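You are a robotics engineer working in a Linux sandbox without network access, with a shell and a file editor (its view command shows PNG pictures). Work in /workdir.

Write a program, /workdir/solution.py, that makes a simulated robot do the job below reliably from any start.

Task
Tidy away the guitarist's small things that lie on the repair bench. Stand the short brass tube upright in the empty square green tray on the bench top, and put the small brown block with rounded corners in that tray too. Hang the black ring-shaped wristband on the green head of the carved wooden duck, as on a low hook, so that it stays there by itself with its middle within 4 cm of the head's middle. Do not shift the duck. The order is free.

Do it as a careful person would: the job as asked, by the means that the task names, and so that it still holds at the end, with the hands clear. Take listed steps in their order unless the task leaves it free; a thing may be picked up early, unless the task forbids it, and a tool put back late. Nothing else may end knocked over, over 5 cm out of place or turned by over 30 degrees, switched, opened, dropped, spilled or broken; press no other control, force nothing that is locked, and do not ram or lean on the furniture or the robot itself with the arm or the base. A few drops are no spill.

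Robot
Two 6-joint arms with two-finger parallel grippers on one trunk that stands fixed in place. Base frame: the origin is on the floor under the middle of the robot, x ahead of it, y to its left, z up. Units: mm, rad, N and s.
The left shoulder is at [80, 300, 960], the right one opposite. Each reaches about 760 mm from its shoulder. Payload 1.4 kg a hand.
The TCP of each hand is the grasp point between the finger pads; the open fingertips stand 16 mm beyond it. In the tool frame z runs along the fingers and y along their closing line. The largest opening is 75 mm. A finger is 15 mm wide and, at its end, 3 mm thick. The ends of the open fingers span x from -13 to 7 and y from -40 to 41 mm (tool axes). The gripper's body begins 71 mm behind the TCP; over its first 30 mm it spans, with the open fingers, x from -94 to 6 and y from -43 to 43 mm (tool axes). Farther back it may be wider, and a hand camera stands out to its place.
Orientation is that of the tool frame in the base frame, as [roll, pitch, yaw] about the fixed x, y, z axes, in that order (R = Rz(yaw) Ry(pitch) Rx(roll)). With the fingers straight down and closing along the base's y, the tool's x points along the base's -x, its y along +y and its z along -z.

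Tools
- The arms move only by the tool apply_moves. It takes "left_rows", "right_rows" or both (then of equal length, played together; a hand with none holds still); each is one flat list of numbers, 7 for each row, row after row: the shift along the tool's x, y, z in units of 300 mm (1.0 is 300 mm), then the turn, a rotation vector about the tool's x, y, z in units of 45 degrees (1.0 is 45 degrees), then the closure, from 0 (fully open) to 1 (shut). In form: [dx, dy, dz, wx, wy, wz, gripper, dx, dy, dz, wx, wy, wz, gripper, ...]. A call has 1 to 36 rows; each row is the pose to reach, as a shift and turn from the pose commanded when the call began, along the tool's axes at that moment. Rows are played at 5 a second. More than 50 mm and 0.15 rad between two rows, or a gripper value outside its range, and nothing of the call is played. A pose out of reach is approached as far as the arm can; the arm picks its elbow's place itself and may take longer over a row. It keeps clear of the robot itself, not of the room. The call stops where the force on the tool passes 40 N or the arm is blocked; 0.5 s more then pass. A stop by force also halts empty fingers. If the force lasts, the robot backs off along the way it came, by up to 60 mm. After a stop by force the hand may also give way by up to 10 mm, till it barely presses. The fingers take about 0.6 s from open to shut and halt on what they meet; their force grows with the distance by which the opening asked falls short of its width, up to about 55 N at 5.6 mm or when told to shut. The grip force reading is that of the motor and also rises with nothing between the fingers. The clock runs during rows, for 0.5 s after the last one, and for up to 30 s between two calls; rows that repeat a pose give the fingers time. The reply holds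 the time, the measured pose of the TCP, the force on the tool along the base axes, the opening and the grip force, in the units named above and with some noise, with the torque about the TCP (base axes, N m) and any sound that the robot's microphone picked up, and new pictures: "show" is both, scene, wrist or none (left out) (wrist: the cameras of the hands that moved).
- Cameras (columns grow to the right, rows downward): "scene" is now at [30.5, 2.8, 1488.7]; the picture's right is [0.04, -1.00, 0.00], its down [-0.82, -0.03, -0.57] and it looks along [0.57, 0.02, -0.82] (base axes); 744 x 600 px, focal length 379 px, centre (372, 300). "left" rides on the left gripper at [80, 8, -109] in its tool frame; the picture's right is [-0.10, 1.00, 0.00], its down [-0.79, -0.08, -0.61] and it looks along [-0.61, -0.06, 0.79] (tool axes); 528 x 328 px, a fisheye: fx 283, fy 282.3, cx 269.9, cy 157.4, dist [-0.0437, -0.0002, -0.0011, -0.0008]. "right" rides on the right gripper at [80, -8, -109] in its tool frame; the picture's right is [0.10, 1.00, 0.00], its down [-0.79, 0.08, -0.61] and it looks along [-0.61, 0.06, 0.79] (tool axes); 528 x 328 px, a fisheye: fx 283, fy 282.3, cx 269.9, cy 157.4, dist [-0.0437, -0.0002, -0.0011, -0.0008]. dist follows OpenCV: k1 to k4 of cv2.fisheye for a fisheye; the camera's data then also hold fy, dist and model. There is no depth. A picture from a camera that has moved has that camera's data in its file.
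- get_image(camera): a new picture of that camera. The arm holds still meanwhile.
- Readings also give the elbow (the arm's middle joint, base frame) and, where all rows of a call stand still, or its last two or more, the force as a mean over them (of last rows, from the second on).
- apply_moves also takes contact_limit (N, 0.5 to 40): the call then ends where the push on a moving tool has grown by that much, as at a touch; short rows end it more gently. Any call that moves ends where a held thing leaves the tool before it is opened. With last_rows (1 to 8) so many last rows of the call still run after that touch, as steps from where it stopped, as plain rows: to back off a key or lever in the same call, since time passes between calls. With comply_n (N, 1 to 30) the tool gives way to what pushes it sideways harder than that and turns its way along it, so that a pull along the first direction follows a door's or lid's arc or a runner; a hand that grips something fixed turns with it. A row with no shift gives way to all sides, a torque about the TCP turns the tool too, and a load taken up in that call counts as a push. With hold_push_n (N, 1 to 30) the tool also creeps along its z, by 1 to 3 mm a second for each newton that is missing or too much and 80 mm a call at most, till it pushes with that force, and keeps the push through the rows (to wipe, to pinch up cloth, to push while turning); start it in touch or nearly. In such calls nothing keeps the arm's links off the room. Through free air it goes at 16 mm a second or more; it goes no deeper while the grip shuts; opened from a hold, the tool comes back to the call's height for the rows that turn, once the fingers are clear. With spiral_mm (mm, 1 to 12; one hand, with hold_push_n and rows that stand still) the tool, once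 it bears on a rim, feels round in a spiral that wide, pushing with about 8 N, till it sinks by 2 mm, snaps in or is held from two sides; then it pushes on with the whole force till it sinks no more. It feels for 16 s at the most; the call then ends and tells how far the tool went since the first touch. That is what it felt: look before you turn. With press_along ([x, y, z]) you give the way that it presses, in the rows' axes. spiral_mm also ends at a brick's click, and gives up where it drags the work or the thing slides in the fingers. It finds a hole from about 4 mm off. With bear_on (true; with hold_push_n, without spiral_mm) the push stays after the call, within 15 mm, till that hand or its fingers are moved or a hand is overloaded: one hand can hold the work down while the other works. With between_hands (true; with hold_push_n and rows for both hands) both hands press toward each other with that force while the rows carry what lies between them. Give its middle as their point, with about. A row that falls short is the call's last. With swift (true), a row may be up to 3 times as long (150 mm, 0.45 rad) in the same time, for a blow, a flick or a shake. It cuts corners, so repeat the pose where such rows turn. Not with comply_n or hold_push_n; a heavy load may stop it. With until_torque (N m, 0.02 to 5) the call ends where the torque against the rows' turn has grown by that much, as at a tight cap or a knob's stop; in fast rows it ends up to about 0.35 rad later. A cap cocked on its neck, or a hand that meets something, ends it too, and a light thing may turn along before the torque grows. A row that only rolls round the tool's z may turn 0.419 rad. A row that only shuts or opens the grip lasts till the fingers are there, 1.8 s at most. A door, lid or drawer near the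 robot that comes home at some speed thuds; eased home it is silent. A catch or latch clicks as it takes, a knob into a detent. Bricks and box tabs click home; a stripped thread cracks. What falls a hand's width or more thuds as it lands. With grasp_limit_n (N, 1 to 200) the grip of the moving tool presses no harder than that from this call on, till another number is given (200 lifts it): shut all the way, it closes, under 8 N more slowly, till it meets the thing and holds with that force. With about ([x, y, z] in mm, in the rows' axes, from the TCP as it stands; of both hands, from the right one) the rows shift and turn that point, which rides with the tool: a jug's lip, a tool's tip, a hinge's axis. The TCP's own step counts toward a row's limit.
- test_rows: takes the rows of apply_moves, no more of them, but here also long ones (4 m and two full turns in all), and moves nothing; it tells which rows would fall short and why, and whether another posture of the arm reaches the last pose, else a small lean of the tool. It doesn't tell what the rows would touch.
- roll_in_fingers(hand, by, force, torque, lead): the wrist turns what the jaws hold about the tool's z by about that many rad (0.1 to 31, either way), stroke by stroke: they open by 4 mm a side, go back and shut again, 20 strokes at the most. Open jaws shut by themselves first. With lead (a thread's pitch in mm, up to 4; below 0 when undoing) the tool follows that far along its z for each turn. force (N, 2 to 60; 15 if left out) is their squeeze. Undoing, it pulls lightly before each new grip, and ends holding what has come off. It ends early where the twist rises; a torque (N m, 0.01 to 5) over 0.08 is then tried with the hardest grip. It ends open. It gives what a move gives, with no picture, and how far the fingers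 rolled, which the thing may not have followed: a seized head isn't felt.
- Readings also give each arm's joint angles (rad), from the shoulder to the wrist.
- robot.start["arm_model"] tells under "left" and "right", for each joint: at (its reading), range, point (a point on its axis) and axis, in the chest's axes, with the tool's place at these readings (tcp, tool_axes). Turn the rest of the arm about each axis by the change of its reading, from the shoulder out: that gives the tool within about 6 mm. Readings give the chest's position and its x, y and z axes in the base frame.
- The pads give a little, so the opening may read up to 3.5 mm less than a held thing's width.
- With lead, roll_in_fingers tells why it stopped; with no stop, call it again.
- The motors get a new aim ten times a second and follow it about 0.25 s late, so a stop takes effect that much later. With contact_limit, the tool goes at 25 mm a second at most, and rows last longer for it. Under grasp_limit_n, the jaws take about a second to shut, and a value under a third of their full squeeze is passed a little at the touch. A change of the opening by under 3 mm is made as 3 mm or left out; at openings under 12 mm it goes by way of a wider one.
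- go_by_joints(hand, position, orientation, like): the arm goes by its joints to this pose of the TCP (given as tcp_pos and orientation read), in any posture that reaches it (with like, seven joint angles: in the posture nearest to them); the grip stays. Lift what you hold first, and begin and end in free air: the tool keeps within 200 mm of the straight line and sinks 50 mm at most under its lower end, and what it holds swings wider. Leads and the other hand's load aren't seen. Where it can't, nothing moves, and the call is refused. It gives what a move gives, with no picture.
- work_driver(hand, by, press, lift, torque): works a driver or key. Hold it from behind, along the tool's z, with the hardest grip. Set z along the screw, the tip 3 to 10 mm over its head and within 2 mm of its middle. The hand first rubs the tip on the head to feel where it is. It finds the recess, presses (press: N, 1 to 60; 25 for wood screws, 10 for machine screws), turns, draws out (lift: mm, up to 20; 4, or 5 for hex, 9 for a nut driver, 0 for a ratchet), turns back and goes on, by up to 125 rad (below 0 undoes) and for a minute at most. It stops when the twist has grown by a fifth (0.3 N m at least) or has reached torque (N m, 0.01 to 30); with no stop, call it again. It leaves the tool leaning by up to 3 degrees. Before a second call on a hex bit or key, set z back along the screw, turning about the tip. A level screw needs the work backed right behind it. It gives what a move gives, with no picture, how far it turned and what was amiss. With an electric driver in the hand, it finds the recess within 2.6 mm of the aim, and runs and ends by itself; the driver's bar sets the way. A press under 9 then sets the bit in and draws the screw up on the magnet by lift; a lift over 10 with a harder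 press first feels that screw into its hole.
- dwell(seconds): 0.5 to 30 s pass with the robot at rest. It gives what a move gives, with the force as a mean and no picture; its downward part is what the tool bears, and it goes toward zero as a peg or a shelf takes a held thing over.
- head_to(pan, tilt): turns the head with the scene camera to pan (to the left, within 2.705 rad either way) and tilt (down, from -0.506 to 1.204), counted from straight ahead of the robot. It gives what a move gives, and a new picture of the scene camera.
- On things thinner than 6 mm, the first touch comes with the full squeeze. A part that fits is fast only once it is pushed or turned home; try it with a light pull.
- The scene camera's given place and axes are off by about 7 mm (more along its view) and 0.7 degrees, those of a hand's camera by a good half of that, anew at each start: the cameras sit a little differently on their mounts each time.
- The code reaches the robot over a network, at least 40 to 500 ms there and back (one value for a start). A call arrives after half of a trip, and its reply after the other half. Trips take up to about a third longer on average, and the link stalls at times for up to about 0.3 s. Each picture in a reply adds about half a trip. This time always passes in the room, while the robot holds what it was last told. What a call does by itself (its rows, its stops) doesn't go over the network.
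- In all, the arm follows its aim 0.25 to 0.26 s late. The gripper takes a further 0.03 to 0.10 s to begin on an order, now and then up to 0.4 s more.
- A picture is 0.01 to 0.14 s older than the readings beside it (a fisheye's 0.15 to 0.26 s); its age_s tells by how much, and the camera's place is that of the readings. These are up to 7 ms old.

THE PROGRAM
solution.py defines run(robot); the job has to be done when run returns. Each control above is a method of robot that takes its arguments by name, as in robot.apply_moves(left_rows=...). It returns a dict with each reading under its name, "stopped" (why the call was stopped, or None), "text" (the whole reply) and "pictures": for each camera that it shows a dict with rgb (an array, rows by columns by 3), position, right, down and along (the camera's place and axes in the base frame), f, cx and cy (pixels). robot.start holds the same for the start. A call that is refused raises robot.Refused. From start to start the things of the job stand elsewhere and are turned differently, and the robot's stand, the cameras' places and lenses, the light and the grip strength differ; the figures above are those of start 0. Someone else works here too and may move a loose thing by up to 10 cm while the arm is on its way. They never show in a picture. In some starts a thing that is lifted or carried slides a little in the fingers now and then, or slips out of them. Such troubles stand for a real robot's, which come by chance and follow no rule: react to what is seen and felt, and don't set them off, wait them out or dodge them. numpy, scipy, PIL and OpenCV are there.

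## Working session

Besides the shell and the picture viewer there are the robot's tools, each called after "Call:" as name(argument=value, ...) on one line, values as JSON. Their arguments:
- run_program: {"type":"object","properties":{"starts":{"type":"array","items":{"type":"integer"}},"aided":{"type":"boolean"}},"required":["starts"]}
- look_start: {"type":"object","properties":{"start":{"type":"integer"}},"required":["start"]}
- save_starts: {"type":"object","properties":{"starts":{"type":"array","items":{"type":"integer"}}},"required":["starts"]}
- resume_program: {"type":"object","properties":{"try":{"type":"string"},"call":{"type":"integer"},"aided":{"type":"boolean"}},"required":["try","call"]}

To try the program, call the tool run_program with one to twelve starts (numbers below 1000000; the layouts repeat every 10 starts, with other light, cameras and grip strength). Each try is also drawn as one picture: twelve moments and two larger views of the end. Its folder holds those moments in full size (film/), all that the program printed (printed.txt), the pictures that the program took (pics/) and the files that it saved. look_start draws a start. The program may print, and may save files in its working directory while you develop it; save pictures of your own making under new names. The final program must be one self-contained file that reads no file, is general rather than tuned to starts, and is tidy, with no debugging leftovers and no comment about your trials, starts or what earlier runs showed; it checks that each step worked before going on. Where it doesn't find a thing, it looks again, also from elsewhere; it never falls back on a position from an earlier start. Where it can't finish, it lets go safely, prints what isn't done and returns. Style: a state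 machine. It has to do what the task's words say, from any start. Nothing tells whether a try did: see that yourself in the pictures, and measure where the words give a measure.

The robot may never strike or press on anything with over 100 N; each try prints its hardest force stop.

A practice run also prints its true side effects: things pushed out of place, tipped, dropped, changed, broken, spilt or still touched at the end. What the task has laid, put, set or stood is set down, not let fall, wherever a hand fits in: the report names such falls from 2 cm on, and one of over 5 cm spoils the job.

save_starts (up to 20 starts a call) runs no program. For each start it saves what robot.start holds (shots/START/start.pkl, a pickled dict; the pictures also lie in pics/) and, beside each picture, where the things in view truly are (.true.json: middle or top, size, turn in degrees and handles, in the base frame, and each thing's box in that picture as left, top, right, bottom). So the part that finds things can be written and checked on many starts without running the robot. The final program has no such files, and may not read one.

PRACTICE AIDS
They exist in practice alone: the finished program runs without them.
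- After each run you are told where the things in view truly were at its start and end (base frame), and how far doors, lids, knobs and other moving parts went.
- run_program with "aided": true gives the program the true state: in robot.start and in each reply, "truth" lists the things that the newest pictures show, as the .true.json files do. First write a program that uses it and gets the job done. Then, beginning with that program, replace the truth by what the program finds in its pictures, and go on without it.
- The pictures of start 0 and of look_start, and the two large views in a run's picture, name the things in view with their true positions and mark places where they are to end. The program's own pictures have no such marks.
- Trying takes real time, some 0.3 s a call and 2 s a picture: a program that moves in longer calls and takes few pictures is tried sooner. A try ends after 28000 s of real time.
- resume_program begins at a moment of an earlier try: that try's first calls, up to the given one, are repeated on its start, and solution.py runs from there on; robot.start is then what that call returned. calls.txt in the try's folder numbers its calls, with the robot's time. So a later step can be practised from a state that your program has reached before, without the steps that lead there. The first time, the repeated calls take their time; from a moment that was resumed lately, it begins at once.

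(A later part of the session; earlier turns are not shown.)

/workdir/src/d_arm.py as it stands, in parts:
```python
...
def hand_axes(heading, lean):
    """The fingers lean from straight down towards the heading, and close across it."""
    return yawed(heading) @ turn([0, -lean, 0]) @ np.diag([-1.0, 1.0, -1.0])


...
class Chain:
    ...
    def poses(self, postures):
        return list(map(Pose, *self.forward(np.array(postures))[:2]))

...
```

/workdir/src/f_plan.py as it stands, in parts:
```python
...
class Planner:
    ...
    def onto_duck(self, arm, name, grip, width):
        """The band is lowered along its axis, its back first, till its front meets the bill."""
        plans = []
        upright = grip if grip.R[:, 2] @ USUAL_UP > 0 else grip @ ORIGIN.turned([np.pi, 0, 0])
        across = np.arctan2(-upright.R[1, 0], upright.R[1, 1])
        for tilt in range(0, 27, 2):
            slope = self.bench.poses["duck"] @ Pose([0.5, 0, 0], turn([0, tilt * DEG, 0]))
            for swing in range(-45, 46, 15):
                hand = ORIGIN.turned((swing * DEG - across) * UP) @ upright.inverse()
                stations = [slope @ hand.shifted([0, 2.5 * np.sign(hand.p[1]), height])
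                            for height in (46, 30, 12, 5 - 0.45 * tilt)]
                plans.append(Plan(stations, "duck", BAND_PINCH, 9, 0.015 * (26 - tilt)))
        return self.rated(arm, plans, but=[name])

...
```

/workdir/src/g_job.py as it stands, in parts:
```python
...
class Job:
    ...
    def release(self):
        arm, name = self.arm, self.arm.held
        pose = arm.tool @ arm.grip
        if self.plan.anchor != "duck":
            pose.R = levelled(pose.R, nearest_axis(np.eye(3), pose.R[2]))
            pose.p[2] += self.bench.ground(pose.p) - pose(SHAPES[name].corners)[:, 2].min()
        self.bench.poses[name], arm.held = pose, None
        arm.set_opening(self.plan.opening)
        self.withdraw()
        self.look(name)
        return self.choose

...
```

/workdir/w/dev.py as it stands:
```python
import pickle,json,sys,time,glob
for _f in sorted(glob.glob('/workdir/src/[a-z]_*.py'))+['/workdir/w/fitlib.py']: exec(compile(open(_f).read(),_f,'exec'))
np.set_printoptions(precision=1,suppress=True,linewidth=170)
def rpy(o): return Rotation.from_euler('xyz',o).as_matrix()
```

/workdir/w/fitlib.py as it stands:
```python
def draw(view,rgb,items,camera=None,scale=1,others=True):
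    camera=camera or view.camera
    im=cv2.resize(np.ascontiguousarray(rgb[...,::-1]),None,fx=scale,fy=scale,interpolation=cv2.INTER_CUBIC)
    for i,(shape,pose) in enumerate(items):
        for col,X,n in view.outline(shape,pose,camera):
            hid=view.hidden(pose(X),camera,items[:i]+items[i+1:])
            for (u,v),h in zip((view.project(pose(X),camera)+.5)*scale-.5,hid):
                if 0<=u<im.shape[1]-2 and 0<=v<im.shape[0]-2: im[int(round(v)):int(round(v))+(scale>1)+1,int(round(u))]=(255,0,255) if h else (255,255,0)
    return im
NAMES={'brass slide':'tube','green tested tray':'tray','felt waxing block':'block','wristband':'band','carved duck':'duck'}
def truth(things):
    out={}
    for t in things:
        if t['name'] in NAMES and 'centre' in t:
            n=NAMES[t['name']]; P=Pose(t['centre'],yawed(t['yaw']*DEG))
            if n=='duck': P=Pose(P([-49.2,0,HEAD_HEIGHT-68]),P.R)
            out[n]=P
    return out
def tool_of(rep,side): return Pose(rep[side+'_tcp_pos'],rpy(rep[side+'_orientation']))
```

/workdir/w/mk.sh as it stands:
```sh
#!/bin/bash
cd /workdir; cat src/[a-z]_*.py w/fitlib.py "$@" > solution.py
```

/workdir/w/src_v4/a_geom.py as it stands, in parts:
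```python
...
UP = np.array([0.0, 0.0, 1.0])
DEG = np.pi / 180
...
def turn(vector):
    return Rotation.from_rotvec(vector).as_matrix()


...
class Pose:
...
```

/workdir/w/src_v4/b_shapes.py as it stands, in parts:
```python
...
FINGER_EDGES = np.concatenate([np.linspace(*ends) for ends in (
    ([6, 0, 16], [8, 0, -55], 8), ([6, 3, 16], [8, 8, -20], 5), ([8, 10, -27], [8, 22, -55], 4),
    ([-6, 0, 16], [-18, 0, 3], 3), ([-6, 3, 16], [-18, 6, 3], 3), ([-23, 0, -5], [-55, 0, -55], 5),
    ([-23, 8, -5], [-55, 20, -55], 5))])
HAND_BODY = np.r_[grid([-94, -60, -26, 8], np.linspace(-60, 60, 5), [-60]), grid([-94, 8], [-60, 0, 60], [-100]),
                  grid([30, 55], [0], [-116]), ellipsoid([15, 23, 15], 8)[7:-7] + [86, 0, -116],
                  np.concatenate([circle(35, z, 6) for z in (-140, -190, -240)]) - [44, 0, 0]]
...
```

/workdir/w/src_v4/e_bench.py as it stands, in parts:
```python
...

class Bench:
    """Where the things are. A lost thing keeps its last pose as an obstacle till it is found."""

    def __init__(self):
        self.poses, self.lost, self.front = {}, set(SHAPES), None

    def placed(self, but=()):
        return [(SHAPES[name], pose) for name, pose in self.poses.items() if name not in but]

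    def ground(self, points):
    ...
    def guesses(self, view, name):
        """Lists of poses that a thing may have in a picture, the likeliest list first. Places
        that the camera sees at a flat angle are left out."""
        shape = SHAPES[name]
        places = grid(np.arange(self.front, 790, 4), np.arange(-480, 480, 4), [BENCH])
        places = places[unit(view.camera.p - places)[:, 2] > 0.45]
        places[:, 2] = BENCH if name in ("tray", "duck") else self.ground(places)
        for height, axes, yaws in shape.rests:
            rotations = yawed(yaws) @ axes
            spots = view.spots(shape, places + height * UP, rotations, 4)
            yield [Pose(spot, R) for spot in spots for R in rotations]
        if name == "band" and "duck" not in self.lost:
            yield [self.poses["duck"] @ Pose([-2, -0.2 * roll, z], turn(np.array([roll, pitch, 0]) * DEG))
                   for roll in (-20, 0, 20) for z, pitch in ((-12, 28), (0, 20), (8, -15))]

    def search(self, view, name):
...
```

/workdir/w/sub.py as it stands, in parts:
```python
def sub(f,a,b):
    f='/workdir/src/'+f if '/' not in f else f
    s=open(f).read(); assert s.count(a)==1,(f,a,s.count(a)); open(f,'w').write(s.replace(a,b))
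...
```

```bash
cd /workdir && for s in 40 44 46; do grep -v watch runs/019_start$s/log.txt | tail -22 | cut -c1-190; done; python3 w/snap.py runs/019_start44 3 1.0 51 53 55 57 59 
```

```text
  160   look#47 c83 d[-0.2  0.5 -0.6] 0.1 tray:0.82/0.8 tube:0.51/0.3  0.1s
  160 CARRY c83
  166     grip [ 1.  31.6 13.1] d[ 0.2 -0.2 -0.2] [ 0.3 -0.3 -0.2] q0.83/0.8 w3.4 at [ 525.2  142.4 1011.7] tilt14 ([523.0, 143.0, 1016.0], 14)
  166   look#49 c87 d[-0.3 -1.3  4.6] 0.6 tray:0.89/0.8 duck:0.76/0.5 block:0.73/0.5 tube:0.75/0.8  duck@[514.  147.  965.3] e[ 0.2 -3.   0. ] 0.1s
  169     grip [ 1.1 31.5 13. ] d[ 0.2 -0.1 -0.2] [ 0.1 -0.   0. ] q0.79/0.8 w3.4 at [522.4 145.3 994.2] tilt14 ([520.0, 148.0, 992.0], 14)
  169   look#51 c89 d[ 0.1  0.2 -0.5] 0.1 tray:0.89/0.8 duck:0.54/0.5 block:0.68/0.5 tube:0.70/0.7  duck@[513.7 147.4 965.3] e[-0.1 -2.6  0. ] 0.1s
  172     grip [ 1.7 31.2 12.3] d[ 0.5 -0.4 -0.6] [0.4 0.2 0.1] q0.72/0.7 w3.4 at [516.2 145.2 976.7] tilt14 ([516.0, 151.0, 975.0], 14)
  172   look#53 c91 d[ 0.8  0.7 -1.7] 0.3 tray:0.88/0.7 duck:0.34/0.7 block:0.70/0.4 tube:0.53/0.6  duck@[511.5 145.5 965.3] e[-2.3 -4.5  0. ] 0.1s
  175     grip [ 1.9 31.  12. ] d[ 0.2 -0.1 -0.3] [0.1 0.2 0. ] q0.75/0.7 w3.4 at [515.5 142.3 979. ] tilt14 ([515.0, 147.0, 979.0], 13)
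  175   look#55 c94 d[ 0.1  0.1 -0.9] 0.1 tray:0.89/0.7 duck:0.34/0.7 block:0.63/0.4 tube:0.61/0.6  duck@[509.5 144.  965.3] e[-3.3 -5.3  0. ] 0.1s
  179   plan band left duck risk 0.59 open 13 at [506.7 111.7 976.3] lean 30 head -1 1.6s err [ 2.2 -2.1 -1.6]
  179 RELEASE c97
  184     gone band 0.20/0.5
  184   look#57 c101 d[ 0.5 -0.2  1.1] 0.2 tray:0.88/0.8 duck:0.56/0.5 block:0.77/0.5 tube:0.72/0.8 LOST band band@[511.7 140.8 963.4] e[ 2.7 -5.2 11.4] 0.2s
  184   TROUBLE Trouble('the band is not where it was')
  184 RECOVER c101
  187 SURVEY c102
  193     search duck 0.53/1.0 [510.7 143.9 965.3] up[0. 0. 1.]
  193     search band 0.75/0.7 [508.5 141.2 953.4] up[-0.5  0.2  0.8]
  193   scene#59 c105  tray:0.91/1.0 duck:0.57/0.8 block:0.79/0.6 tube:0.71/0.8 band:0.75/0.7  2.0s
  193 CHOOSE c105
  193 END effort 31 {'block': True, 'tube': True, 'band': True} [('tray', [620.0, -270.0, 875.0], 0), ('duck', [560.0, 152.0, 918.0], 0), ('band', [509.0, 146.0, 952.0], 34), ('block', [645.
  156   look#47 c82 d[ 0.5 -0.3  0.2] 0.1 tray:0.83/0.5 band:0.88/0.9 tube:0.21/0.2  band@[580.2  11.9 857. ] e[0.2 1.9 0. ] 0.1s
  156 GRASP c82
  160 LIFT c83
  162     grip [ 1.  31.1 12. ] d[-0.5 -1.4  0.8] [-0.3  0.2  0.2] q0.87/0.9 w4.2 at [579.   11.9 883. ] tilt1 ([578.0, 10.0, 882.0], 1)
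  162   look#49 c85 d[-0.   0.4 -1. ] 0.1 tray:0.88/0.8 tube:0.61/0.4  0.1s
  162 CARRY c85
  169     grip [ 1.1 31.  11.9] d[ 0.1 -0.1 -0.1] [ 0.1 -0.  -0.3] q0.85/0.9 w4.2 at [ 527.1  200.5 1009. ] tilt14 ([524.0, 194.0, 1013.0], 14)
  169   look#51 c89 d[ 0.4 -1.7  4.6] 0.5 tray:0.88/0.7 duck:0.73/0.5 block:0.78/0.5 tube:0.63/0.8  duck@[515.9 204.4 965.3] e[2.1 4.4 0. ] 0.1s
  172     grip [ 1.1 30.9 11.8] d[ 0.  -0.1 -0.1] [-0.2  0.  -0.1] q0.80/0.9 w4.2 at [524.4 201.7 996.9] tilt14 ([521.0, 200.0, 995.0], 13)
  172   look#53 c92 d[0.3 0.5 0.2] 0.2 tray:0.89/0.7 duck:0.55/0.5 block:0.72/0.5 tube:0.61/0.4  duck@[515.7 203.5 965.3] e[1.9 3.5 0. ] 0.1s
  175     grip [ 0.5 31.3 13.3] d[-0.6  0.4  1.5] [-0.3 -0.5  0.2] q0.73/0.7 w4.2 at [519.6 203.  976.3] tilt13 ([515.0, 199.0, 976.0], 14)
  175   look#55 c94 d[ 0.3 -0.1 -2.7] 0.3 tray:0.86/0.7 duck:0.43/0.7 block:0.79/0.4 tube:0.46/0.3  duck@[513.5 202.5 965.3] e[-0.3  2.5  0. ] 0.1s
  178     grip [ 0.7 31.2 12.9] d[ 0.2 -0.1 -0.4] [ 0.1  0.3 -0.2] q0.75/0.8 w4.2 at [517.8 198.9 978.6] tilt14 ([514.0, 196.0, 980.0], 14)
  178   look#57 c97 d[ 0.3  0.2 -1. ] 0.1 tray:0.85/0.7 duck:0.36/0.7 block:0.77/0.4 tube:0.49/0.3  duck@[511.2 201.9 965.3] e[-0.7  2.6  0. ] 0.1s
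  180   plan band left duck risk 0.65 open 13 at [509.5 170.9 975.3] lean 26 head -1 1.6s err [ 2.2 -3.8  1.1]
  180 RELEASE c98
  186   look#59 c102 d[ 0.2 -0.3  1.6] 0.2 tray:0.90/0.8 duck:0.69/0.4 block:0.76/0.5 tube:0.60/0.8 band:0.23/0.6  band@[516.3 198.4 964.5] e[ 7.3  1.4 11.5] 0.1s
  186 CHOOSE c102
  186 SURVEY c102
  192   scene#61 c105  tray:0.92/1.0 duck:0.61/0.8 block:0.82/0.9 tube:0.72/0.8 band:0.71/0.7  0.3s
  192 CHOOSE c105
  192 END effort 26 {'block': True, 'tube': True, 'band': True} [('tray', [620.0, -220.0, 875.0], 0), ('duck', [561.0, 201.0, 918.0], 0), ('band', [509.0, 197.0, 953.0], 35), ('block', [650.
  223     grip [ 1.3 31.  11.9] d[-2.  -1.5  2.3] [-0.2 -0.9  0.2] q0.87/0.8 w4.2 at [580.3   7.1 891. ] tilt2 ([584.0, 8.0, 890.0], 2)
  223   look#58 c125 d[ 0.5 -0.3 -1. ] 0.2 tray:0.88/1.0  0.1s
  223 CARRY c125
  229     grip [ 1.1 31.  12.1] d[-0.2  0.   0.2] [ 0.  -0.1 -0. ] q0.83/0.9 w3.8 at [ 519.4  198.2 1009.2] tilt14 ([523.0, 197.0, 1013.0], 14)
  229   look#60 c129 d[0.7 0.1 5.1] 0.8 tray:0.90/0.8 duck:0.76/0.6 block:0.77/0.5 tube:0.21/0.2  duck@[509.2 200.6 965.3] e[-4.6  0.6  0. ] 0.1s
  232     grip [ 1.2 30.9 12. ] d[ 0.1 -0.1 -0.1] [ 0.1 -0.   0.1] q0.78/0.8 w3.8 at [516.6 199.2 993.2] tilt14 ([519.0, 200.0, 991.0], 14)
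  232   look#62 c131 d[ 0.2  0.3 -0.6] 0.1 tray:0.89/0.8 duck:0.57/0.5 block:0.74/0.5 tube:0.12/0.2  duck@[509.1 200.5 965.3] e[-4.7  0.5  0. ] 0.1s
  234     grip [ 0.7 31.3 13.1] d[-0.5  0.4  1. ] [-0.3 -0.6  0.1] q0.73/0.7 w3.8 at [514.1 198.9 974.6] tilt13 ([516.0, 199.0, 974.0], 13)
  234   look#64 c133 d[-0.1  0.  -1.6] 0.2 tray:0.87/0.7 duck:0.43/0.7 block:0.75/0.5  duck@[508.1 199.4 965.3] e[-5.7 -0.6  0. ] 0.1s
  236     grip [ 0.6 31.3 13.2] d[-0.1  0.   0.1] [-0.1  0.2 -0.1] q0.75/0.7 w3.8 at [512.4 198.1 974.9] tilt14 ([514.0, 198.0, 977.0], 14)
  236   look#66 c135 d[ 0.3  0.1 -0.7] 0.2 tray:0.85/0.8 duck:0.38/0.7 block:0.74/0.5  duck@[505.6 198.7 965.3] e[-7.2 -1.5  0. ] 0.1s
  238     grip [ 0.8 31.2 12.8] d[ 0.2 -0.1 -0.3] [ 0.1  0.1 -0.2] q0.76/0.7 w3.8 at [511.1 196.5 977.9] tilt14 ([513.0, 197.0, 979.0], 14)
  238   look#68 c137 d[-0.2  0.1 -0.2] 0.1 tray:0.88/0.7 duck:0.36/0.7 block:0.77/0.5  duck@[504.1 198.4 965.3] e[-6.7 -1.   0. ] 0.1s
  241   plan band left duck risk 0.68 open 13 at [504.3 168.  975.6] lean 26 head -0 1.6s err [-0.1 -1.9 -2.1]
  241 RELEASE c139
  247   look#70 c144 d[ 0.1 -1.   1.5] 0.3 tray:0.87/0.8 duck:0.75/0.4 block:0.76/0.5 tube:0.17/0.3 band:0.73/0.6  band@[503.6 196.6 953.7] e[-3.4  0.6  0.7] 0.1s
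  247 CHOOSE c144
  247 SURVEY c144
  253     search tube 0.12/0.7 [ 561.5 -223.2  883. ] up[0. 0. 1.]
  253   scene#72 c147  tray:0.91/1.0 duck:0.62/0.8 block:0.80/1.0 tube:0.43/0.4 band:0.70/0.6  1.1s
  253 CHOOSE c147
  253 END effort 70 {'block': True, 'tube': False, 'band': True} [('tray', [618.0, -220.0, 875.0], 0), ('duck', [558.0, 202.0, 918.0], 0), ('band', [507.0, 196.0, 953.0], 32), ('block', [639
```

View /workdir/w/sheet.png

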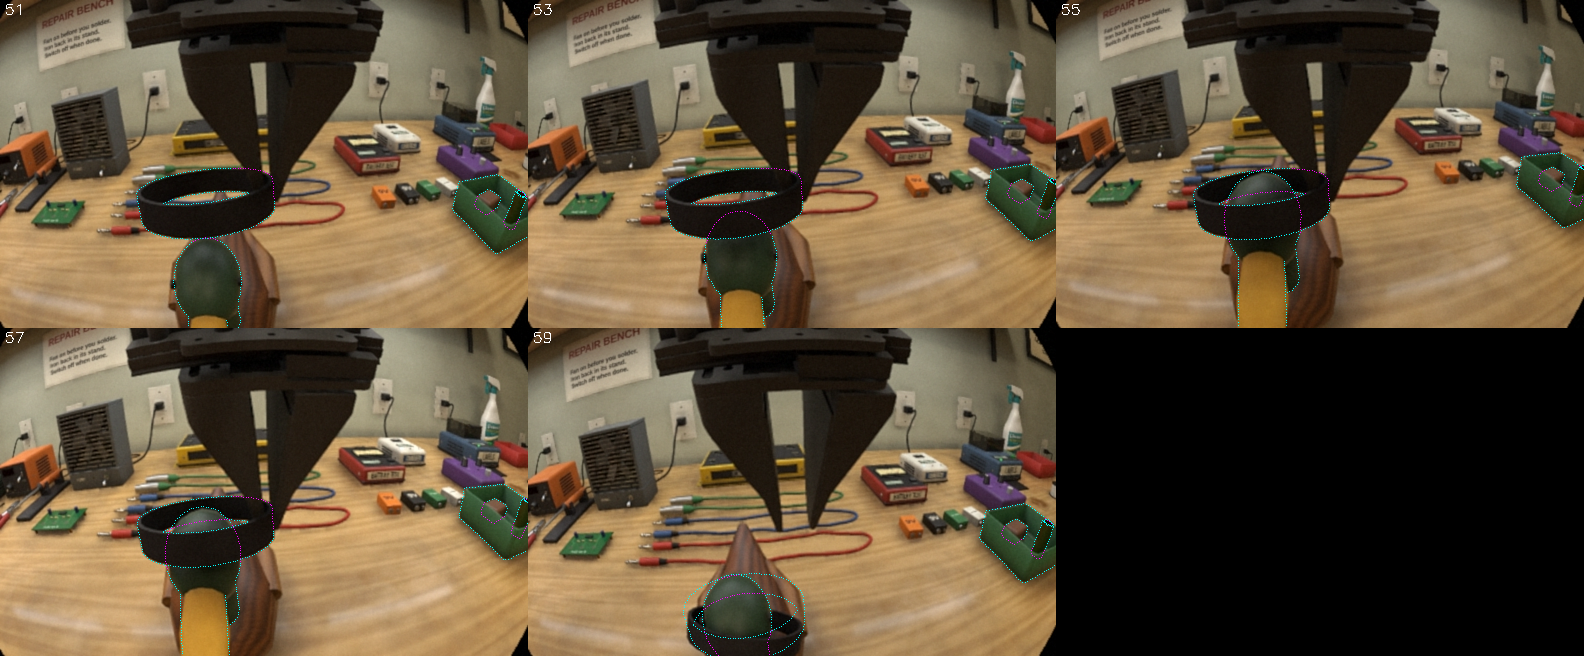

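```bash
cd /workdir && cat > /tmp/e.py <<'EOF'
exec(open('/workdir/w/sub.py').read())
sub('f_plan.py','Pose([0.5, 0, 0], turn([0, tilt * DEG, 0]))','Pose([2, 0, 0], turn([0, tilt * DEG, 0]))')
sub('f_plan.py','(46, 30, 12, 5 - 0.45 * tilt)','(46, 28, 5 - 0.45 * tilt)')
sub('f_plan.py','0.015 * (26 - tilt)','0.03 * (26 - tilt)')
sub('g_job.py','''        if self.plan.anchor != "duck":
''','''        if self.plan.anchor == "duck":
            pose = self.bench.poses["duck"] @ hanging(0)
        else:
''')
sub('e_bench.py','''            yield [self.poses["duck"] @ Pose([-2, -0.2 * roll, z], turn(np.array([roll, pitch, 0]) * DEG))
                   for roll in (-20, 0, 20) for z, pitch in ((-12, 28), (0, 20), (8, -15))]
''','''            yield [self.poses["duck"] @ hanging(roll, *lie)
                   for roll in (-20, 0, 20) for lie in ((30, -12), (20, 0), (-15, 8))]
''')
sub('e_bench.py','''class Bench:
''','''def hanging(roll, pitch=30, height=-12):
    """A pose of the band round the duck's head; it usually rests on the bill, its back down."""
    return Pose([-2, -0.2 * roll, height], turn(np.array([roll, pitch, 0]) * DEG))


class Bench:
''')
EOF
python3 /tmp/e.py; python3 w/p1.py | cut -c1-250
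```

```text
0 block r 0.18+0.37 ((1, -1), 36) h-44 o65/45 [17.  0.] t0 4.3s| tube r 0.15+0.41 (0, 48) h22 o55/45 [-33. -23.] t0 1.4s| band l 0.53+0.53 (1, 48) h-18 o34/13 [0. 2.] t22 1.9s| 
1 block NONE | tube r 0.08+0.47 (0, 52) h30 o55/45 [ 33. -23.] t0 3.0s| band l 0.42+0.55 (-1, 48) h-14 o34/13 [ 0. -3.] t22 2.0s| 
2 block r 0.10+0.41 ((1, 1), 40) h57 o65/45 [17.  0.] t0 4.7s| tube r 0.11+0.48 (0, 52) h25 o55/45 [-23.  23.] t0 1.4s| band l 0.42+0.55 (-1, 48) h-14 o34/13 [ 0. -2.] t22 1.9s| 
3 block r 0.11+0.42 ((1, 1), 40) h-3 o65/55 [17.  0.] t0 4.8s| tube r 0.33+0.41 (0, 48) h7 o39/45 [-33.   0.] t0 1.5s| band l 0.42+0.48 (-1, 48) h-10 o34/13 [-0. -2.] t24 1.8s| 
4 block r 0.13+0.48 ((0, -1), 40) h13 o75/60 [30.  0.] t0 5.1s| tube r 0.10+0.19 (0, 36) h40 o55/45 [-23.   0.] t0 2.3s| band l 0.42+0.55 (-1, 48) h-14 o34/13 [ 0. -2.] t22 2.0s| 
5 block r 0.19+0.33 ((1, -1), 32) h82 o65/55 [17.  0.] t0 4.8s| tube r 0.20+0.25 (0, 24) h22 o55/45 [-33.   0.] t0 3.9s| band l 0.33+0.44 (-1, 44) h-17 o34/13 [-1. -2.] t26 2.3s| 
6 block r 0.14+0.48 ((0, -1), 40) h53 o75/60 [30.  0.] t0 4.1s| tube r 0.09+0.19 (0, 32) h25 o55/45 [-23.   0.] t0 2.7s| band l 0.42+0.55 (-1, 48) h-14 o34/13 [ 0. -2.] t22 2.0s| 
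7 block r 0.13+0.33 ((1, 1), 32) h-20 o65/55 [17.  0.] t0 4.5s| tube r 0.16+0.25 (0, 24) h35 o55/45 [-33.   0.] t0 3.5s| band l 0.33+0.44 (-1, 44) h-17 o34/13 [-1. -2.] t26 2.2s| 
8 block r 0.28+0.42 ((1, 1), 40) h7 o65/55 [17.  0.] t0 3.4s| tube r 0.10+0.28 (0, 36) h34 o55/45 [-33.   0.] t0 2.8s| band l 0.42+0.48 (-1, 48) h-10 o34/13 [-0. -2.] t24 1.8s| 
9 block r 0.10+0.41 ((1, -1), 40) h-5 o65/45 [17.  0.] t0 4.2s| tube r 0.11+0.35 (0, 32) h45 o55/45 [-33. -23.] t0 2.9s| band l 0.42+0.55 (-1, 48) h-14 o34/13 [ 0. -3.] t22 1.9s| 
```

```bash
cd /workdir && cat > /tmp/t.py <<'EOF'
exec(open('w/dev.py').read())
for lean in (40,44,48,52):
    axes=hand_axes(0,lean*DEG); point=np.array([0,0,857.]); tips=(point+FINGER_EDGES@axes.T)[:,2].min(); back=-axes[:,2]*[1,1,0]
    tool=Pose(point+max(0,851.5-tips)*(UP+.8*back),axes); print(lean,tool.p,tool(HAND_BODY)[:,2].min()-850, HAND_BODY[tool(HAND_BODY)[:,2].argmin()], tool([80,8,-109])[2]-850)
EOF
python3 /tmp/t.py; w/mk.sh w/log.py
```

```text
40 [ -5.5   0.  867.6] 36.25193724540577 [  96.6    0.  -105.4] 49.689272273068354
44 [ -5.7   0.  867.2] 25.882468580636328 [  96.6    0.  -105.4] 40.01275562836565
48 [ -5.7   0.  866.7] 15.394210979859167 [  96.6    0.  -105.4] 30.148608709530208
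52 [ -5.7   0.  866.1] 4.838262179829371 [  96.6    0.  -105.4] 20.14488864880991
```

Call:
run_program(starts=[46,49,40,44], aided=true)

```text
start 46: the program ran to its end; ended at 175 s after 106 calls; force stops 0; side effects: none; picture: runs/020_start46/film.png
truly, at the start (base frame, mm): brass slide middle [547.0, -71.0, 880.0], turned -101.0 degrees; green tested tray top [620.0, -220.0, 853.0], turned 0.0 degrees; felt waxing block middle [476.0, -33.0, 865.0], turned -37.0 degrees; wristband middle [580.0, 10.0, 857.0], turned 0.0 degrees; carved duck middle [563.0, 200.0, 918.0], turned 0.0 degrees; green tested tray middle [620.0, -220.0, 875.0], turned 0.0 degrees; red instrument lead plug middle [710.0, 348.0, 857.0], turned 0.0 degrees; fuzz pedal foot button middle [748.0, -300.0, 897.0], slid to -0.0 (shut 0.0, open 3.0); red instrument lead far plug middle [750.0, 338.0, 857.0], turned 0.0 degrees; red instrument lead middle [730.0, 174.0, 854.0]; rechargeable battery middle [734.0, -186.0, 859.0], turned 99.0 degrees; guitar lead far plug middle [555.0, 628.0, 857.0], turned -1.0 degrees; rechargeable battery middle [734.0, -138.0, 859.0], turned 94.0 degrees; blue instrument lead plug middle [785.0, 348.0, 857.0], turned 0.0 degrees; fuzz pedal middle [790.0, -300.0, 870.0], turned -90.0 degrees; nine volt battery middle [734.0, -90.0, 859.0], turned 89.0 degrees
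truly, at the end (base frame, mm): brass slide middle [598.0, -221.0, 884.0], turned -119.0 degrees; green tested tray top [620.0, -221.0, 853.0], turned 0.0 degrees; felt waxing block middle [638.0, -219.0, 869.0], turned -98.0 degrees; wristband middle [512.0, 202.0, 954.0], turned 19.0 degrees; carved duck middle [563.0, 200.0, 918.0], turned 0.0 degrees; guitar lead far plug middle [555.0, 628.0, 857.0], turned -1.0 degrees; green tested tray middle [620.0, -221.0, 875.0], turned 0.0 degrees; red instrument lead plug middle [710.0, 348.0, 857.0], turned 0.0 degrees
truly, parts that move: fuzz pedal foot button slides from 0 (shut) to 3 (open) mm: -0 at the start, -0 to -0 on the way, -0 at the end; battery tester test button slides from 0 (shut) to 3 (open) mm: -0 at the start, -0 to -0 on the way, -0 at the end; fuzz pedal fuzz knob turns from 0 (shut) to 270 (open) degrees: 135 at the start, 135 to 135 on the way, 135 at the end; fuzz pedal level knob turns from 0 (shut) to 270 (open) degrees: 135 at the start, 135 to 135 on the way, 135 at the end
Done.

start 49: the program ran to its end; ended at 383 s after 167 calls; force stops 0; side effects: none; picture: runs/020_start49/film.png
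truly, at the start (base frame, mm): brass slide middle [516.0, -40.0, 880.0], turned 178.0 degrees; green tested tray top [620.0, -220.0, 853.0], turned 0.0 degrees; felt waxing block middle [458.0, -152.0, 865.0], turned 175.0 degrees; wristband middle [580.0, 10.0, 857.0], turned 0.0 degrees; carved duck middle [563.0, 200.0, 918.0], turned 0.0 degrees; green tested tray middle [620.0, -220.0, 875.0], turned 0.0 degrees; red instrument lead plug middle [710.0, 348.0, 857.0], turned 0.0 degrees; fuzz pedal foot button middle [748.0, -300.0, 897.0], slid to -0.0 (shut 0.0, open 3.0); rechargeable battery middle [734.0, -186.0, 859.0], turned 99.0 degrees; red instrument lead far plug middle [750.0, 338.0, 857.0], turned 0.0 degrees; red instrument lead middle [730.0, 174.0, 854.0]; guitar lead far plug middle [555.0, 628.0, 857.0], turned -1.0 degrees; rechargeable battery middle [734.0, -138.0, 859.0], turned 94.0 degrees; blue instrument lead plug middle [785.0, 348.0, 857.0], turned 0.0 degrees; fuzz pedal middle [790.0, -300.0, 870.0], turned -90.0 degrees; nine volt battery middle [734.0, -90.0, 859.0], turned 89.0 degrees
truly, at the end (base frame, mm): brass slide middle [593.0, -237.0, 884.0], turned 139.0 degrees; green tested tray top [622.0, -214.0, 853.0], turned 1.0 degrees; felt waxing block middle [638.0, -213.0, 869.0], turned -173.0 degrees; wristband middle [511.0, 197.0, 955.0], turned 17.0 degrees; carved duck middle [563.0, 200.0, 918.0], turned 0.0 degrees; guitar lead far plug middle [555.0, 628.0, 857.0], turned -1.0 degrees; green tested tray middle [622.0, -214.0, 875.0], turned 1.0 degrees; red instrument lead plug middle [710.0, 348.0, 857.0], turned 0.0 degrees
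truly, parts that move: fuzz pedal foot button slides from 0 (shut) to 3 (open) mm: -0 at the start, -0 to -0 on the way, -0 at the end; fuzz pedal fuzz knob turns from 0 (shut) to 270 (open) degrees: 135 at the start, 135 to 135 on the way, 135 at the end; fuzz pedal level knob turns from 0 (shut) to 270 (open) degrees: 135 at the start, 135 to 135 on the way, 135 at the end; battery tester test button slides from 0 (shut) to 3 (open) mm: -0 at the start, -0 to -0 on the way, -0 at the end
approach: the block is not where it was
Done.

start 40: the program ran to its end; ended at 186 s after 107 calls; force stops 0; side effects: none; picture: runs/020_start40/film.png
truly, at the start (base frame, mm): brass slide middle [654.0, -57.0, 880.0], turned -162.0 degrees; green tested tray top [620.0, -270.0, 853.0], turned 0.0 degrees; felt waxing block middle [452.0, -204.0, 865.0], turned 136.0 degrees; wristband middle [580.0, -40.0, 857.0], turned 0.0 degrees; carved duck middle [563.0, 150.0, 918.0], turned 0.0 degrees; green tested tray middle [620.0, -270.0, 875.0], turned 0.0 degrees; red instrument lead plug middle [710.0, 298.0, 857.0], turned 0.0 degrees; guitar lead far plug middle [555.0, 578.0, 857.0], turned -1.0 degrees; rechargeable battery middle [734.0, -236.0, 859.0], turned 99.0 degrees; fuzz pedal foot button middle [748.0, -350.0, 897.0], slid to -0.0 (shut 0.0, open 3.0); red instrument lead far plug middle [750.0, 288.0, 857.0], turned 0.0 degrees; rechargeable battery middle [734.0, -188.0, 859.0], turned 94.0 degrees; nine volt battery middle [734.0, -140.0, 859.0], turned 89.0 degrees; red instrument lead middle [730.0, 124.0, 854.0]; blue instrument lead plug middle [785.0, 298.0, 857.0], turned 0.0 degrees; fuzz pedal middle [790.0, -350.0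, 870.0], turned -90.0 degrees
truly, at the end (base frame, mm): brass slide middle [600.0, -294.0, 884.0], turned -168.0 degrees; green tested tray top [620.0, -270.0, 853.0], turned 0.0 degrees; felt waxing block middle [638.0, -271.0, 869.0], turned -179.0 degrees; wristband middle [512.0, 154.0, 953.0], turned 22.0 degrees; carved duck middle [563.0, 150.0, 918.0], turned 0.0 degrees; guitar lead far plug middle [555.0, 578.0, 857.0], turned -1.0 degrees; green tested tray middle [620.0, -270.0, 875.0], turned 0.0 degrees
truly, parts that move: fuzz pedal foot button slides from 0 (shut) to 3 (open) mm: -0 at the start, -0 to -0 on the way, -0 at the end; fuzz pedal fuzz knob turns from 0 (shut) to 270 (open) degrees: 135 at the start, 135 to 135 on the way, 135 at the end; fuzz pedal level knob turns from 0 (shut) to 270 (open) degrees: 135 at the start, 135 to 135 on the way, 135 at the end; battery tester test button slides from 0 (shut) to 3 (open) mm: -0 at the start, -0 to -0 on the way, -0 at the end
Done.

start 44: the program ran to its end; ended at 181 s after 100 calls; force stops 0; side effects: none; picture: runs/020_start44/film.png
truly, at the start (base frame, mm): brass slide middle [572.0, -66.0, 880.0], turned -59.0 degrees; green tested tray top [620.0, -220.0, 853.0], turned 0.0 degrees; felt waxing block middle [454.0, -107.0, 865.0], turned -77.0 degrees; wristband middle [580.0, 10.0, 857.0], turned 0.0 degrees; carved duck middle [563.0, 200.0, 918.0], turned 0.0 degrees; green tested tray middle [620.0, -220.0, 875.0], turned 0.0 degrees; red instrument lead plug middle [710.0, 348.0, 857.0], turned 0.0 degrees; fuzz pedal foot button middle [748.0, -300.0, 897.0], slid to -0.0 (shut 0.0, open 3.0); red instrument lead far plug middle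 [750.0, 338.0, 857.0], turned 0.0 degrees; red instrument lead middle [730.0, 174.0, 854.0]; rechargeable battery middle [734.0, -186.0, 859.0], turned 99.0 degrees; guitar lead far plug middle [555.0, 628.0, 857.0], turned -1.0 degrees; rechargeable battery middle [734.0, -138.0, 859.0], turned 94.0 degrees; blue instrument lead plug middle [785.0, 348.0, 857.0], turned 0.0 degrees; fuzz pedal middle [790.0, -300.0, 870.0], turned -90.0 degrees; nine volt battery middle [734.0, -90.0, 859.0], turned 89.0 degrees
truly, at the end (base frame, mm): brass slide middle [594.0, -219.0, 884.0], turned -119.0 degrees; green tested tray top [620.0, -220.0, 853.0], turned 0.0 degrees; felt waxing block middle [653.0, -221.0, 869.0], turned -80.0 degrees; wristband middle [512.0, 198.0, 954.0], turned 18.0 degrees; carved duck middle [563.0, 200.0, 918.0], turned 0.0 degrees; guitar lead far plug middle [555.0, 628.0, 857.0], turned -1.0 degrees; green tested tray middle [620.0, -220.0, 875.0], turned 0.0 degrees
truly, parts that move: fuzz pedal foot button slides from 0 (shut) to 3 (open) mm: -0 at the start, -0 to -0 on the way, -0 at the end; fuzz pedal fuzz knob turns from 0 (shut) to 270 (open) degrees: 135 at the start, 135 to 135 on the way, 135 at the end; battery tester test button slides from 0 (shut) to 3 (open) mm: -0 at the start, -0 to -0 on the way, -0 at the end; fuzz pedal level knob turns from 0 (shut) to 270 (open) degrees: 135 at the start, 135 to 135 on the way, 135 at the end
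Done.
```

```bash
cd /workdir && grep -v watch runs/020_start49/log.txt | cut -c1-185 | head -120
```

```text
    0 SURVEY c0
   11     search tray 0.90/1.0 [ 621.9 -211.9  875. ] up[0. 0. 1.]
   11     search duck 0.76/1.0 [508.8 205.1 965.3] up[0. 0. 1.]
   11     search band 0.69/1.0 [577.7  16.9 857. ] up[0. 0. 1.]
   11     search block 0.87/1.0 [ 458.6 -146.6  865. ] up[0. 0. 1.]
   11     search tube 0.70/1.0 [514.3 -34.  880. ] up[0. 0. 1.]
   11   scene#0 c5  tray:0.91/1.0 duck:0.72/1.0 band:0.72/1.0 block:0.88/1.0 tube:0.74/1.0  2.8s
   11 CHOOSE c5
   11   plan block right block risk 0.10 open 65 at [ 458.1 -147.5  867.6] lean 40 head -4 4.1s  
   11 APPROACH c5
   25   look#1 c8 d[ 0.1 -0.7  0.6] 0.1 tray:0.91/0.9 duck:0.60/1.0 band:0.80/0.8 block:0.91/0.7 tube:0.75/1.0  0.3s
   25   overlook right 25 True flaws [-0.1 -0.1 -0.2  1.8 -1.1  0.4] [ 4.  -2.9  1.1] mount [  77.4   -6.6 -103.9]
   25 CHOOSE c8
   25   plan block right block risk 0.10 open 65 at [ 458.2 -148.1  867.6] lean 40 head -5 4.2s  
   25 APPROACH c8
   36   look#2 c11 d[-0.4  0.4 -1.9] 0.7 tray:0.92/0.6 band:0.48/0.2 tube:0.54/0.2  block@[ 459.6 -148.3  865. ] e[1.6 3.7 0. ] 0.1s
   40     gone block 0.00/1.0
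   40   look#4 c13 d[ 0.1  1.4 -0.9] 0.3 tray:0.85/0.9 band:0.83/0.5 tube:0.60/1.0 LOST block block@[ 459.6 -148.3  865. ] e[-61.4 -56.3   0. ] 0.2s
   40   TROUBLE Trouble('the block is not where it was')
   40 RECOVER c13
   43 SURVEY c14
   50     search block 0.88/1.0 [522.3 -86.  865. ] up[0. 0. 1.]
   50   scene#6 c17  tray:0.91/1.0 duck:0.72/1.0 band:0.70/1.0 block:0.88/1.0 tube:0.74/1.0  0.7s
   50 CHOOSE c17
   50   plan block right block risk 0.25 open 75 at [522.5 -87.5 867.6] lean 40 head 88 3.0s  
   50 APPROACH c17
   62   look#7 c20 d[ 4.9 -3.7 -0.8] 1.0 duck:0.65/1.0 band:0.89/0.6 tube:0.73/0.7  block@[522.5 -86.2 865. ] e[1.5 5.8 0. ] 0.1s
   66   look#9 c22 d[-0.5  2.  -1.9] 0.2 tray:0.67/0.2 duck:0.60/1.0 band:0.90/1.0 block:0.72/1.0 tube:0.80/0.8  block@[522.4 -88.8 865. ] e[1.4 3.2 0. ] 0.1s
   70   look#11 c24 d[-0.2 -0.  -0.9] 0.2 tray:0.65/0.2 duck:0.55/0.4 band:0.80/0.5 block:0.65/1.0 tube:0.56/0.6  block@[522.6 -87.  865. ] e[1.6 5.  0. ] 0.1s
   74   look#13 c26 d[ 0.  -0.1 -0.5] 0.5 tray:0.49/0.3 block:0.52/1.0 tube:0.26/0.4  block@[521.8 -88.9 865. ] e[0.8 3.1 0. ] 0.1s
   78 CHOOSE c28
   78   plan block right block risk 0.33 open 49 at [520.5 -89.1 868. ] lean 36 head 7 2.2s  
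   78 APPROACH c28
   90   look#15 c32 d[ 1.5 -2.6  3.8] 0.5 tray:0.86/0.5 duck:0.70/0.5  block@[521.8 -88.9 865. ] e[0.8 3.1 0. ] 0.1s
   94   look#17 c34 d[ 0.5  3.4 -2.1] 0.7 tray:0.87/0.9 duck:0.45/0.4 band:0.85/0.5 block:0.86/1.0 tube:0.78/1.0  block@[521.5 -88.2 865. ] e[0.5 3.8 0. ] 0.1s
   98   look#19 c36 d[-1.1  1.2  0.4] 0.4 tray:0.82/0.8 band:0.82/0.5 block:0.85/1.0 tube:0.63/0.8  block@[523.5 -88.9 865. ] e[2.5 3.1 0. ] 0.1s
  100 CHOOSE c37
  100   plan block right block risk 0.25 open 75 at [523.5 -90.3 867.6] lean 40 head 89 3.1s  
  100 APPROACH c37
  114   look#21 c41 d[ 2.5 -1.2  0.2] 0.7 duck:0.65/1.0 band:0.85/0.6 tube:0.75/0.7  block@[523.5 -88.9 865. ] e[2.5 3.1 0. ] 0.1s
  118   look#23 c43 d[ 0.8 -1.  -0.2] 0.3 tray:0.72/0.3 duck:0.62/1.0 band:0.89/1.0 block:0.71/1.0 tube:0.79/0.7  block@[522.7 -89.8 865. ] e[1.7 2.2 0. ] 0.1s
  122   look#25 c45 d[-0.4 -0.4 -0.1] 0.1 tray:0.64/0.2 duck:0.65/0.4 band:0.81/0.5 block:0.59/1.0 tube:0.52/0.6  block@[522.1 -89.  865. ] e[1.1 3.  0. ] 0.1s
  126   look#27 c47 d[-0.6  1.1 -1.2] 0.3 tray:0.49/0.3 block:0.52/1.0 tube:0.32/0.4  block@[521.8 -90.1 865. ] e[0.8 1.9 0. ] 0.1s
  130 CHOOSE c49
  130   plan block right block risk 0.32 open 49 at [520.4 -90.3 868. ] lean 36 head 8 2.2s  
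  130 APPROACH c49
  142   look#29 c53 d[ 0.9 -3.9  3. ] 0.2 tray:0.85/0.5 duck:0.71/0.5  block@[521.8 -90.1 865. ] e[0.8 1.9 0. ] 0.1s
  146   look#31 c55 d[-0.   2.6 -1.9] 0.5 tray:0.85/0.9 duck:0.50/0.4 band:0.84/0.5 block:0.87/1.0 tube:0.79/1.0  block@[522.8 -89.4 865. ] e[1.8 2.6 0. ] 0.1s
  146 CHOOSE c55
  146   plan block right block risk 0.25 open 75 at [522.7 -90.8 867.6] lean 40 head 89 3.1s  
  146 APPROACH c55
  160   look#33 c59 d[ 0.2 -1.9 -0. ] 0.6 duck:0.65/1.0 band:0.88/0.6 tube:0.75/0.7  block@[522.8 -89.4 865. ] e[1.8 2.6 0. ] 0.1s
  164   look#35 c61 d[ 0.2 -0.8 -0. ] 0.5 tray:0.72/0.3 duck:0.63/1.0 band:0.89/1.0 block:0.70/1.0 tube:0.80/0.7  block@[522.6 -90.5 865. ] e[1.6 1.5 0. ] 0.1s
  171   look#37 c65 d[-0.8  0.1 -0.1] 0.3 tray:0.66/0.2 duck:0.57/0.4 band:0.83/0.5 block:0.57/1.0 tube:0.56/0.6  block@[522.3 -90.9 865. ] e[1.3 1.1 0. ] 0.1s
  174   look#39 c67 d[-0.3  0.9 -0.5] 0.4 tray:0.44/0.3 block:0.51/1.0 tube:0.21/0.4  block@[521.8 -91.6 865. ] e[0.8 0.4 0. ] 0.1s
  179 CHOOSE c69
  179   plan block right block risk 0.33 open 49 at [520.4 -91.8 868. ] lean 36 head 7 2.1s  
  179 APPROACH c69
  190   look#41 c73 d[ 1.3 -3.6  2.5] 0.3 tray:0.86/0.5 duck:0.68/0.5  block@[521.8 -91.6 865. ] e[0.8 0.4 0. ] 0.1s
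  194   look#43 c75 d[ 0.4  1.7 -2.2] 0.5 tray:0.87/0.9 duck:0.46/0.4 band:0.84/0.5 block:0.85/1.0 tube:0.78/1.0  block@[522.1 -89.9 865. ] e[1.1 2.1 0. ] 0.1s
  199   look#45 c77 d[-0.2  1.9  0.8] 0.3 tray:0.82/0.8 band:0.84/0.5 block:0.85/1.0 tube:0.64/0.8  block@[521.4 -90.6 865. ] e[0.4 1.4 0. ] 0.1s
  202   look#47 c79 d[ 0.1  0.2 -0.7] 0.1 tray:0.82/0.7 band:0.82/0.5 block:0.83/1.0 tube:0.63/0.8  block@[521.8 -90.5 865. ] e[0.8 1.5 0. ] 0.1s
  205   look#49 c81 d[-0.1 -0.4  0.3] 0.2 tray:0.79/0.7 band:0.79/0.4 block:0.69/1.0 tube:0.51/0.6  block@[525.2 -90.4 865. ] e[4.2 1.6 0. ] 0.1s
  208   look#51 c83 d[-0.3  0.  -0.2] 0.1 tray:0.79/0.7 band:0.80/0.4 block:0.73/1.0 tube:0.51/0.6  block@[525.  -90.8 865. ] e[4.  1.2 0. ] 0.1s
  208 GRASP c83
  212 LIFT c84
  214     grip [1.7 0.  3.4] SAME q0.52/0.8 w34.5 at [523.2 -91.5 892.8] tilt1 ([518.0, -93.0, 892.0], 1)
  214   look#53 c86 d[ 0.2 -0.1 -0.3] 0.2 tray:0.83/0.8 band:0.84/0.4 tube:0.58/1.0  0.1s
  214 CARRY c86
  222     grip [1.7 0.  3.4] SAME q0.61/0.8 w34.5 at [ 642.9 -217.2  940. ] tilt0 ([635.0, -220.0, 942.0], 0)
  222   look#55 c90 d[ 0.6 -0.7 -0.3] 0.8 tray:0.91/0.4 band:0.78/0.2  tray@[ 626.8 -217.6  875. ] e[6.8 2.4 0. ] 0.1s
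  229     grip [1.7 0.  3.4] SAME q0.65/0.8 w34.5 at [ 645.6 -216.4  894.9] tilt0 ([637.0, -221.0, 895.0], 1)
  229   look#57 c94 d[ 0.2 -0.2 -1.3] 0.2 tray:0.85/0.5  tray@[ 625.1 -215.6  875. ] e[5.1 4.4 0. ] 0.1s
  233     grip [1.7 0.  3.4] SAME q0.68/0.8 w34.5 at [ 641.4 -215.9  892.9] tilt0 ([633.0, -221.0, 894.0], 1)
  233   look#59 c96 d[ 0.  -0.  -0.4] 0.1 tray:0.85/0.5  tray@[ 625.1 -214.7  875. ] e[5.1 5.3 0. ] 0.1s
  237   plan block right tray risk 0.41 open 54 at [ 642.8 -217.1  871.7] lean 36 head 8 1.3s err [-0.9  2.7 -1.4]
  237 RELEASE c98
  246   look#61 c104 d[-1.2 -0.9  1.5] 0.2 tray:0.90/0.5 band:0.78/0.2 block:0.92/0.7  block@[ 642.5 -211.5  868. ] e[ 4.5  1.5 -1. ] 0.1s
  246 CHOOSE c104
  246   plan tube right tube risk 0.10 open 55 at [516.4 -38.  892. ] lean 32 head 45 3.0s  
  246 APPROACH c104
  258   look#63 c108 d[-0.5 -2.6  1. ] 0.6 duck:0.67/1.0 band:0.82/0.5  tube@[516.4 -38.  880. ] e[0.4 2.  0. ] 0.1s
  262   look#65 c110 d[-0.8  1.3 -0. ] 0.4 tray:0.73/0.3 duck:0.63/0.7 band:0.86/0.7 tube:0.73/1.0 block:0.64/0.8  tube@[516.5 -38.6 880. ] e[0.5 1.4 0. ] 0.1s
  266   look#67 c112 d[ 0.3  0.5 -0.7] 0.2 tray:0.60/0.3 duck:0.53/0.2 band:0.81/0.3 tube:0.78/1.0 block:0.41/0.2  tube@[516.2 -38.8 880. ] e[0.2 1.2 0. ] 0.1s
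  270   look#69 c114 d[-0.4  0.   0.1] 0.2 tray:0.48/0.4 band:0.55/0.2 tube:0.51/1.0  tube@[515.7 -38.6 880. ] e[-0.3  1.4  0. ] 0.1s
  270 GRASP c114
  274 LIFT c115
  278     grip [6.1 0.  8.9] SAME q0.45/0.7 w24.1 at [516.2 -38.5 912.8] tilt0 ([516.0, -39.0, 913.0], 1)
  278   look#71 c118 d[ 0.   0.8 -0.2] 0.1 tray:0.70/0.3 duck:0.58/0.5 band:0.82/0.4 block:0.44/0.2  0.1s
  278 CARRY c118
  284     grip [6.1 0.  8.9] SAME q0.45/0.7 w24.1 at [ 592.9 -237.2  964.1] tilt1 ([587.0, -236.0, 967.0], 2)
  284   look#73 c121 d[0.3 1.7 1. ] 0.3 tray:0.86/0.5 band:0.87/0.9 block:0.84/0.8  tray@[ 627.  -211.7  875. ] e[5.  2.3 0. ] 0.1s
  292     grip [6.1 0.  8.9] SAME q0.24/0.4 w24.1 at [ 594.7 -236.   906.2] tilt0 ([589.0, -238.0, 906.0], 1)
  292   look#75 c125 d[ 0.4 -0.  -2.3] 0.1 tray:0.82/0.8 band:0.85/0.5 block:0.56/0.2  tray@[ 626.6 -211.5  875. ] e[4.6 2.5 0. ] 0.1s
  296     grip [6.1 0.  8.9] SAME q0.24/0.4 w24.1 at [ 592.5 -235.9  909.4] tilt0 ([586.0, -238.0, 912.0], 1)
  296   look#77 c128 d[ 0.  -0.2  0.1] 0.1 tray:0.83/0.7 band:0.85/0.6 block:0.55/0.3  tray@[ 626.6 -211.   875. ] e[4.6 3.  0. ] 0.1s
  300   plan tube right tray risk 0.34 open 34 at [ 595.2 -237.5  893.8] lean 32 head 7 1.4s err [ 3.7  2.2 -2.2]
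  300 RELEASE c130
  307   look#79 c134 d[-0.  -0.7  1.6] 0.1 tray:0.87/0.6 band:0.88/0.8 block:0.90/0.7 tube:0.70/0.8  tube@[ 598.8 -234.9  883. ] e[ 5.8  2.1 -1. ] 0.1s
  307 CHOOSE c134
  307   plan band left band risk 0.52 open 34 at [580.9  45.8 866.7] lean 48 head -14 2.3s  
  307 APPROACH c134
  323   look#81 c139 d[-0.6  0.5 -1.1] 0.3 tray:0.92/0.6 duck:0.58/1.0 band:0.82/1.0 block:0.63/0.2 tube:0.41/0.7  0.3s
  323   overlook left 25 True flaws [-0.1 -0.2 -0.1  0.4 -0.2  1. ] [-4.1  3.5  0.3] mount [  85.1    6.9 -108.4]
  323 CHOOSE c139
  323   plan band left band risk 0.42 open 34 at [566.4 -15.1 866.7] lean 48 head -14 2.3s  
  323 APPROACH c139
  332   look#82 c142 d[-0.2  1.8 -0.1] 1.4 tray:0.88/0.5 block:0.83/0.5 tube:0.58/0.6  band@[579.7  15.2 857. ] e[-0.3  5.2  0. ] 0.1s
  336   look#84 c144 d[ 0.8 -1.  -1.9] 0.6 tray:0.88/0.9 band:0.89/1.0 tube:0.52/0.4  band@[578.9  14.8 857. ] e[-1.1  4.8  0. ] 0.1s
  340   look#86 c146 d[ 0.3  0.  -1. ] 0.1 tray:0.83/0.9 band:0.89/1.0 tube:0.36/0.3  band@[578.7  14.3 857. ] e[-1.3  4.3  0. ] 0.1s
  344   look#88 c148 d[ 1.1  0.3 -0.6] 0.3 tray:0.78/0.9 band:0.89/0.9 tube:0.30/0.2  band@[578.2  12.8 857. ] e[-1.8  2.8  0. ] 0.1s
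  344 GRASP c148
  348 LIFT c149
  352     grip [ 2.6 30.8  9.4] d[-0.9 -1.7  0.6] [-0.8  0.4  1.1] q0.83/0.8 w5.5 at [580.6  11.  892. ] tilt1 ([582.0, 8.0, 891.0], 1)
  352   look#90 c152 d[-0.7  0.5 -1. ] 0.4 tray:0.84/0.9 tube:0.39/0.3  0.1s
  352 CARRY c152
  360     grip [ 2.6 30.8  9.4] SAME q0.82/0.8 w5.5 at [ 529.6  202.1 1011.5] tilt21 ([536.0, 196.0, 1015.0], 21)
  360   look#92 c156 d[ 1.2 -0.7  3.6] 0.6 tray:0.89/0.8 duck:0.69/0.5 block:0.80/0.6 tube:0.53/0.8  duck@[508.6 204.2 965.3] e[-5.2  4.2  0. ] 0.1s
  364     grip [ 2.6 30.8  9.4] SAME q0.69/0.8 w5.5 at [520.2 202.3 989.3] tilt22 ([525.0, 200.0, 988.0], 22)
  364   look#94 c158 d[ 0.5  0.6 -0.2] 0.3 tray:0.88/0.7 duck:0.59/0.6 block:0.79/0.5 tube:0.46/0.3  duck@[508.4 203.5 965.3] e[-5.4  3.5  0. ] 0.1s
```

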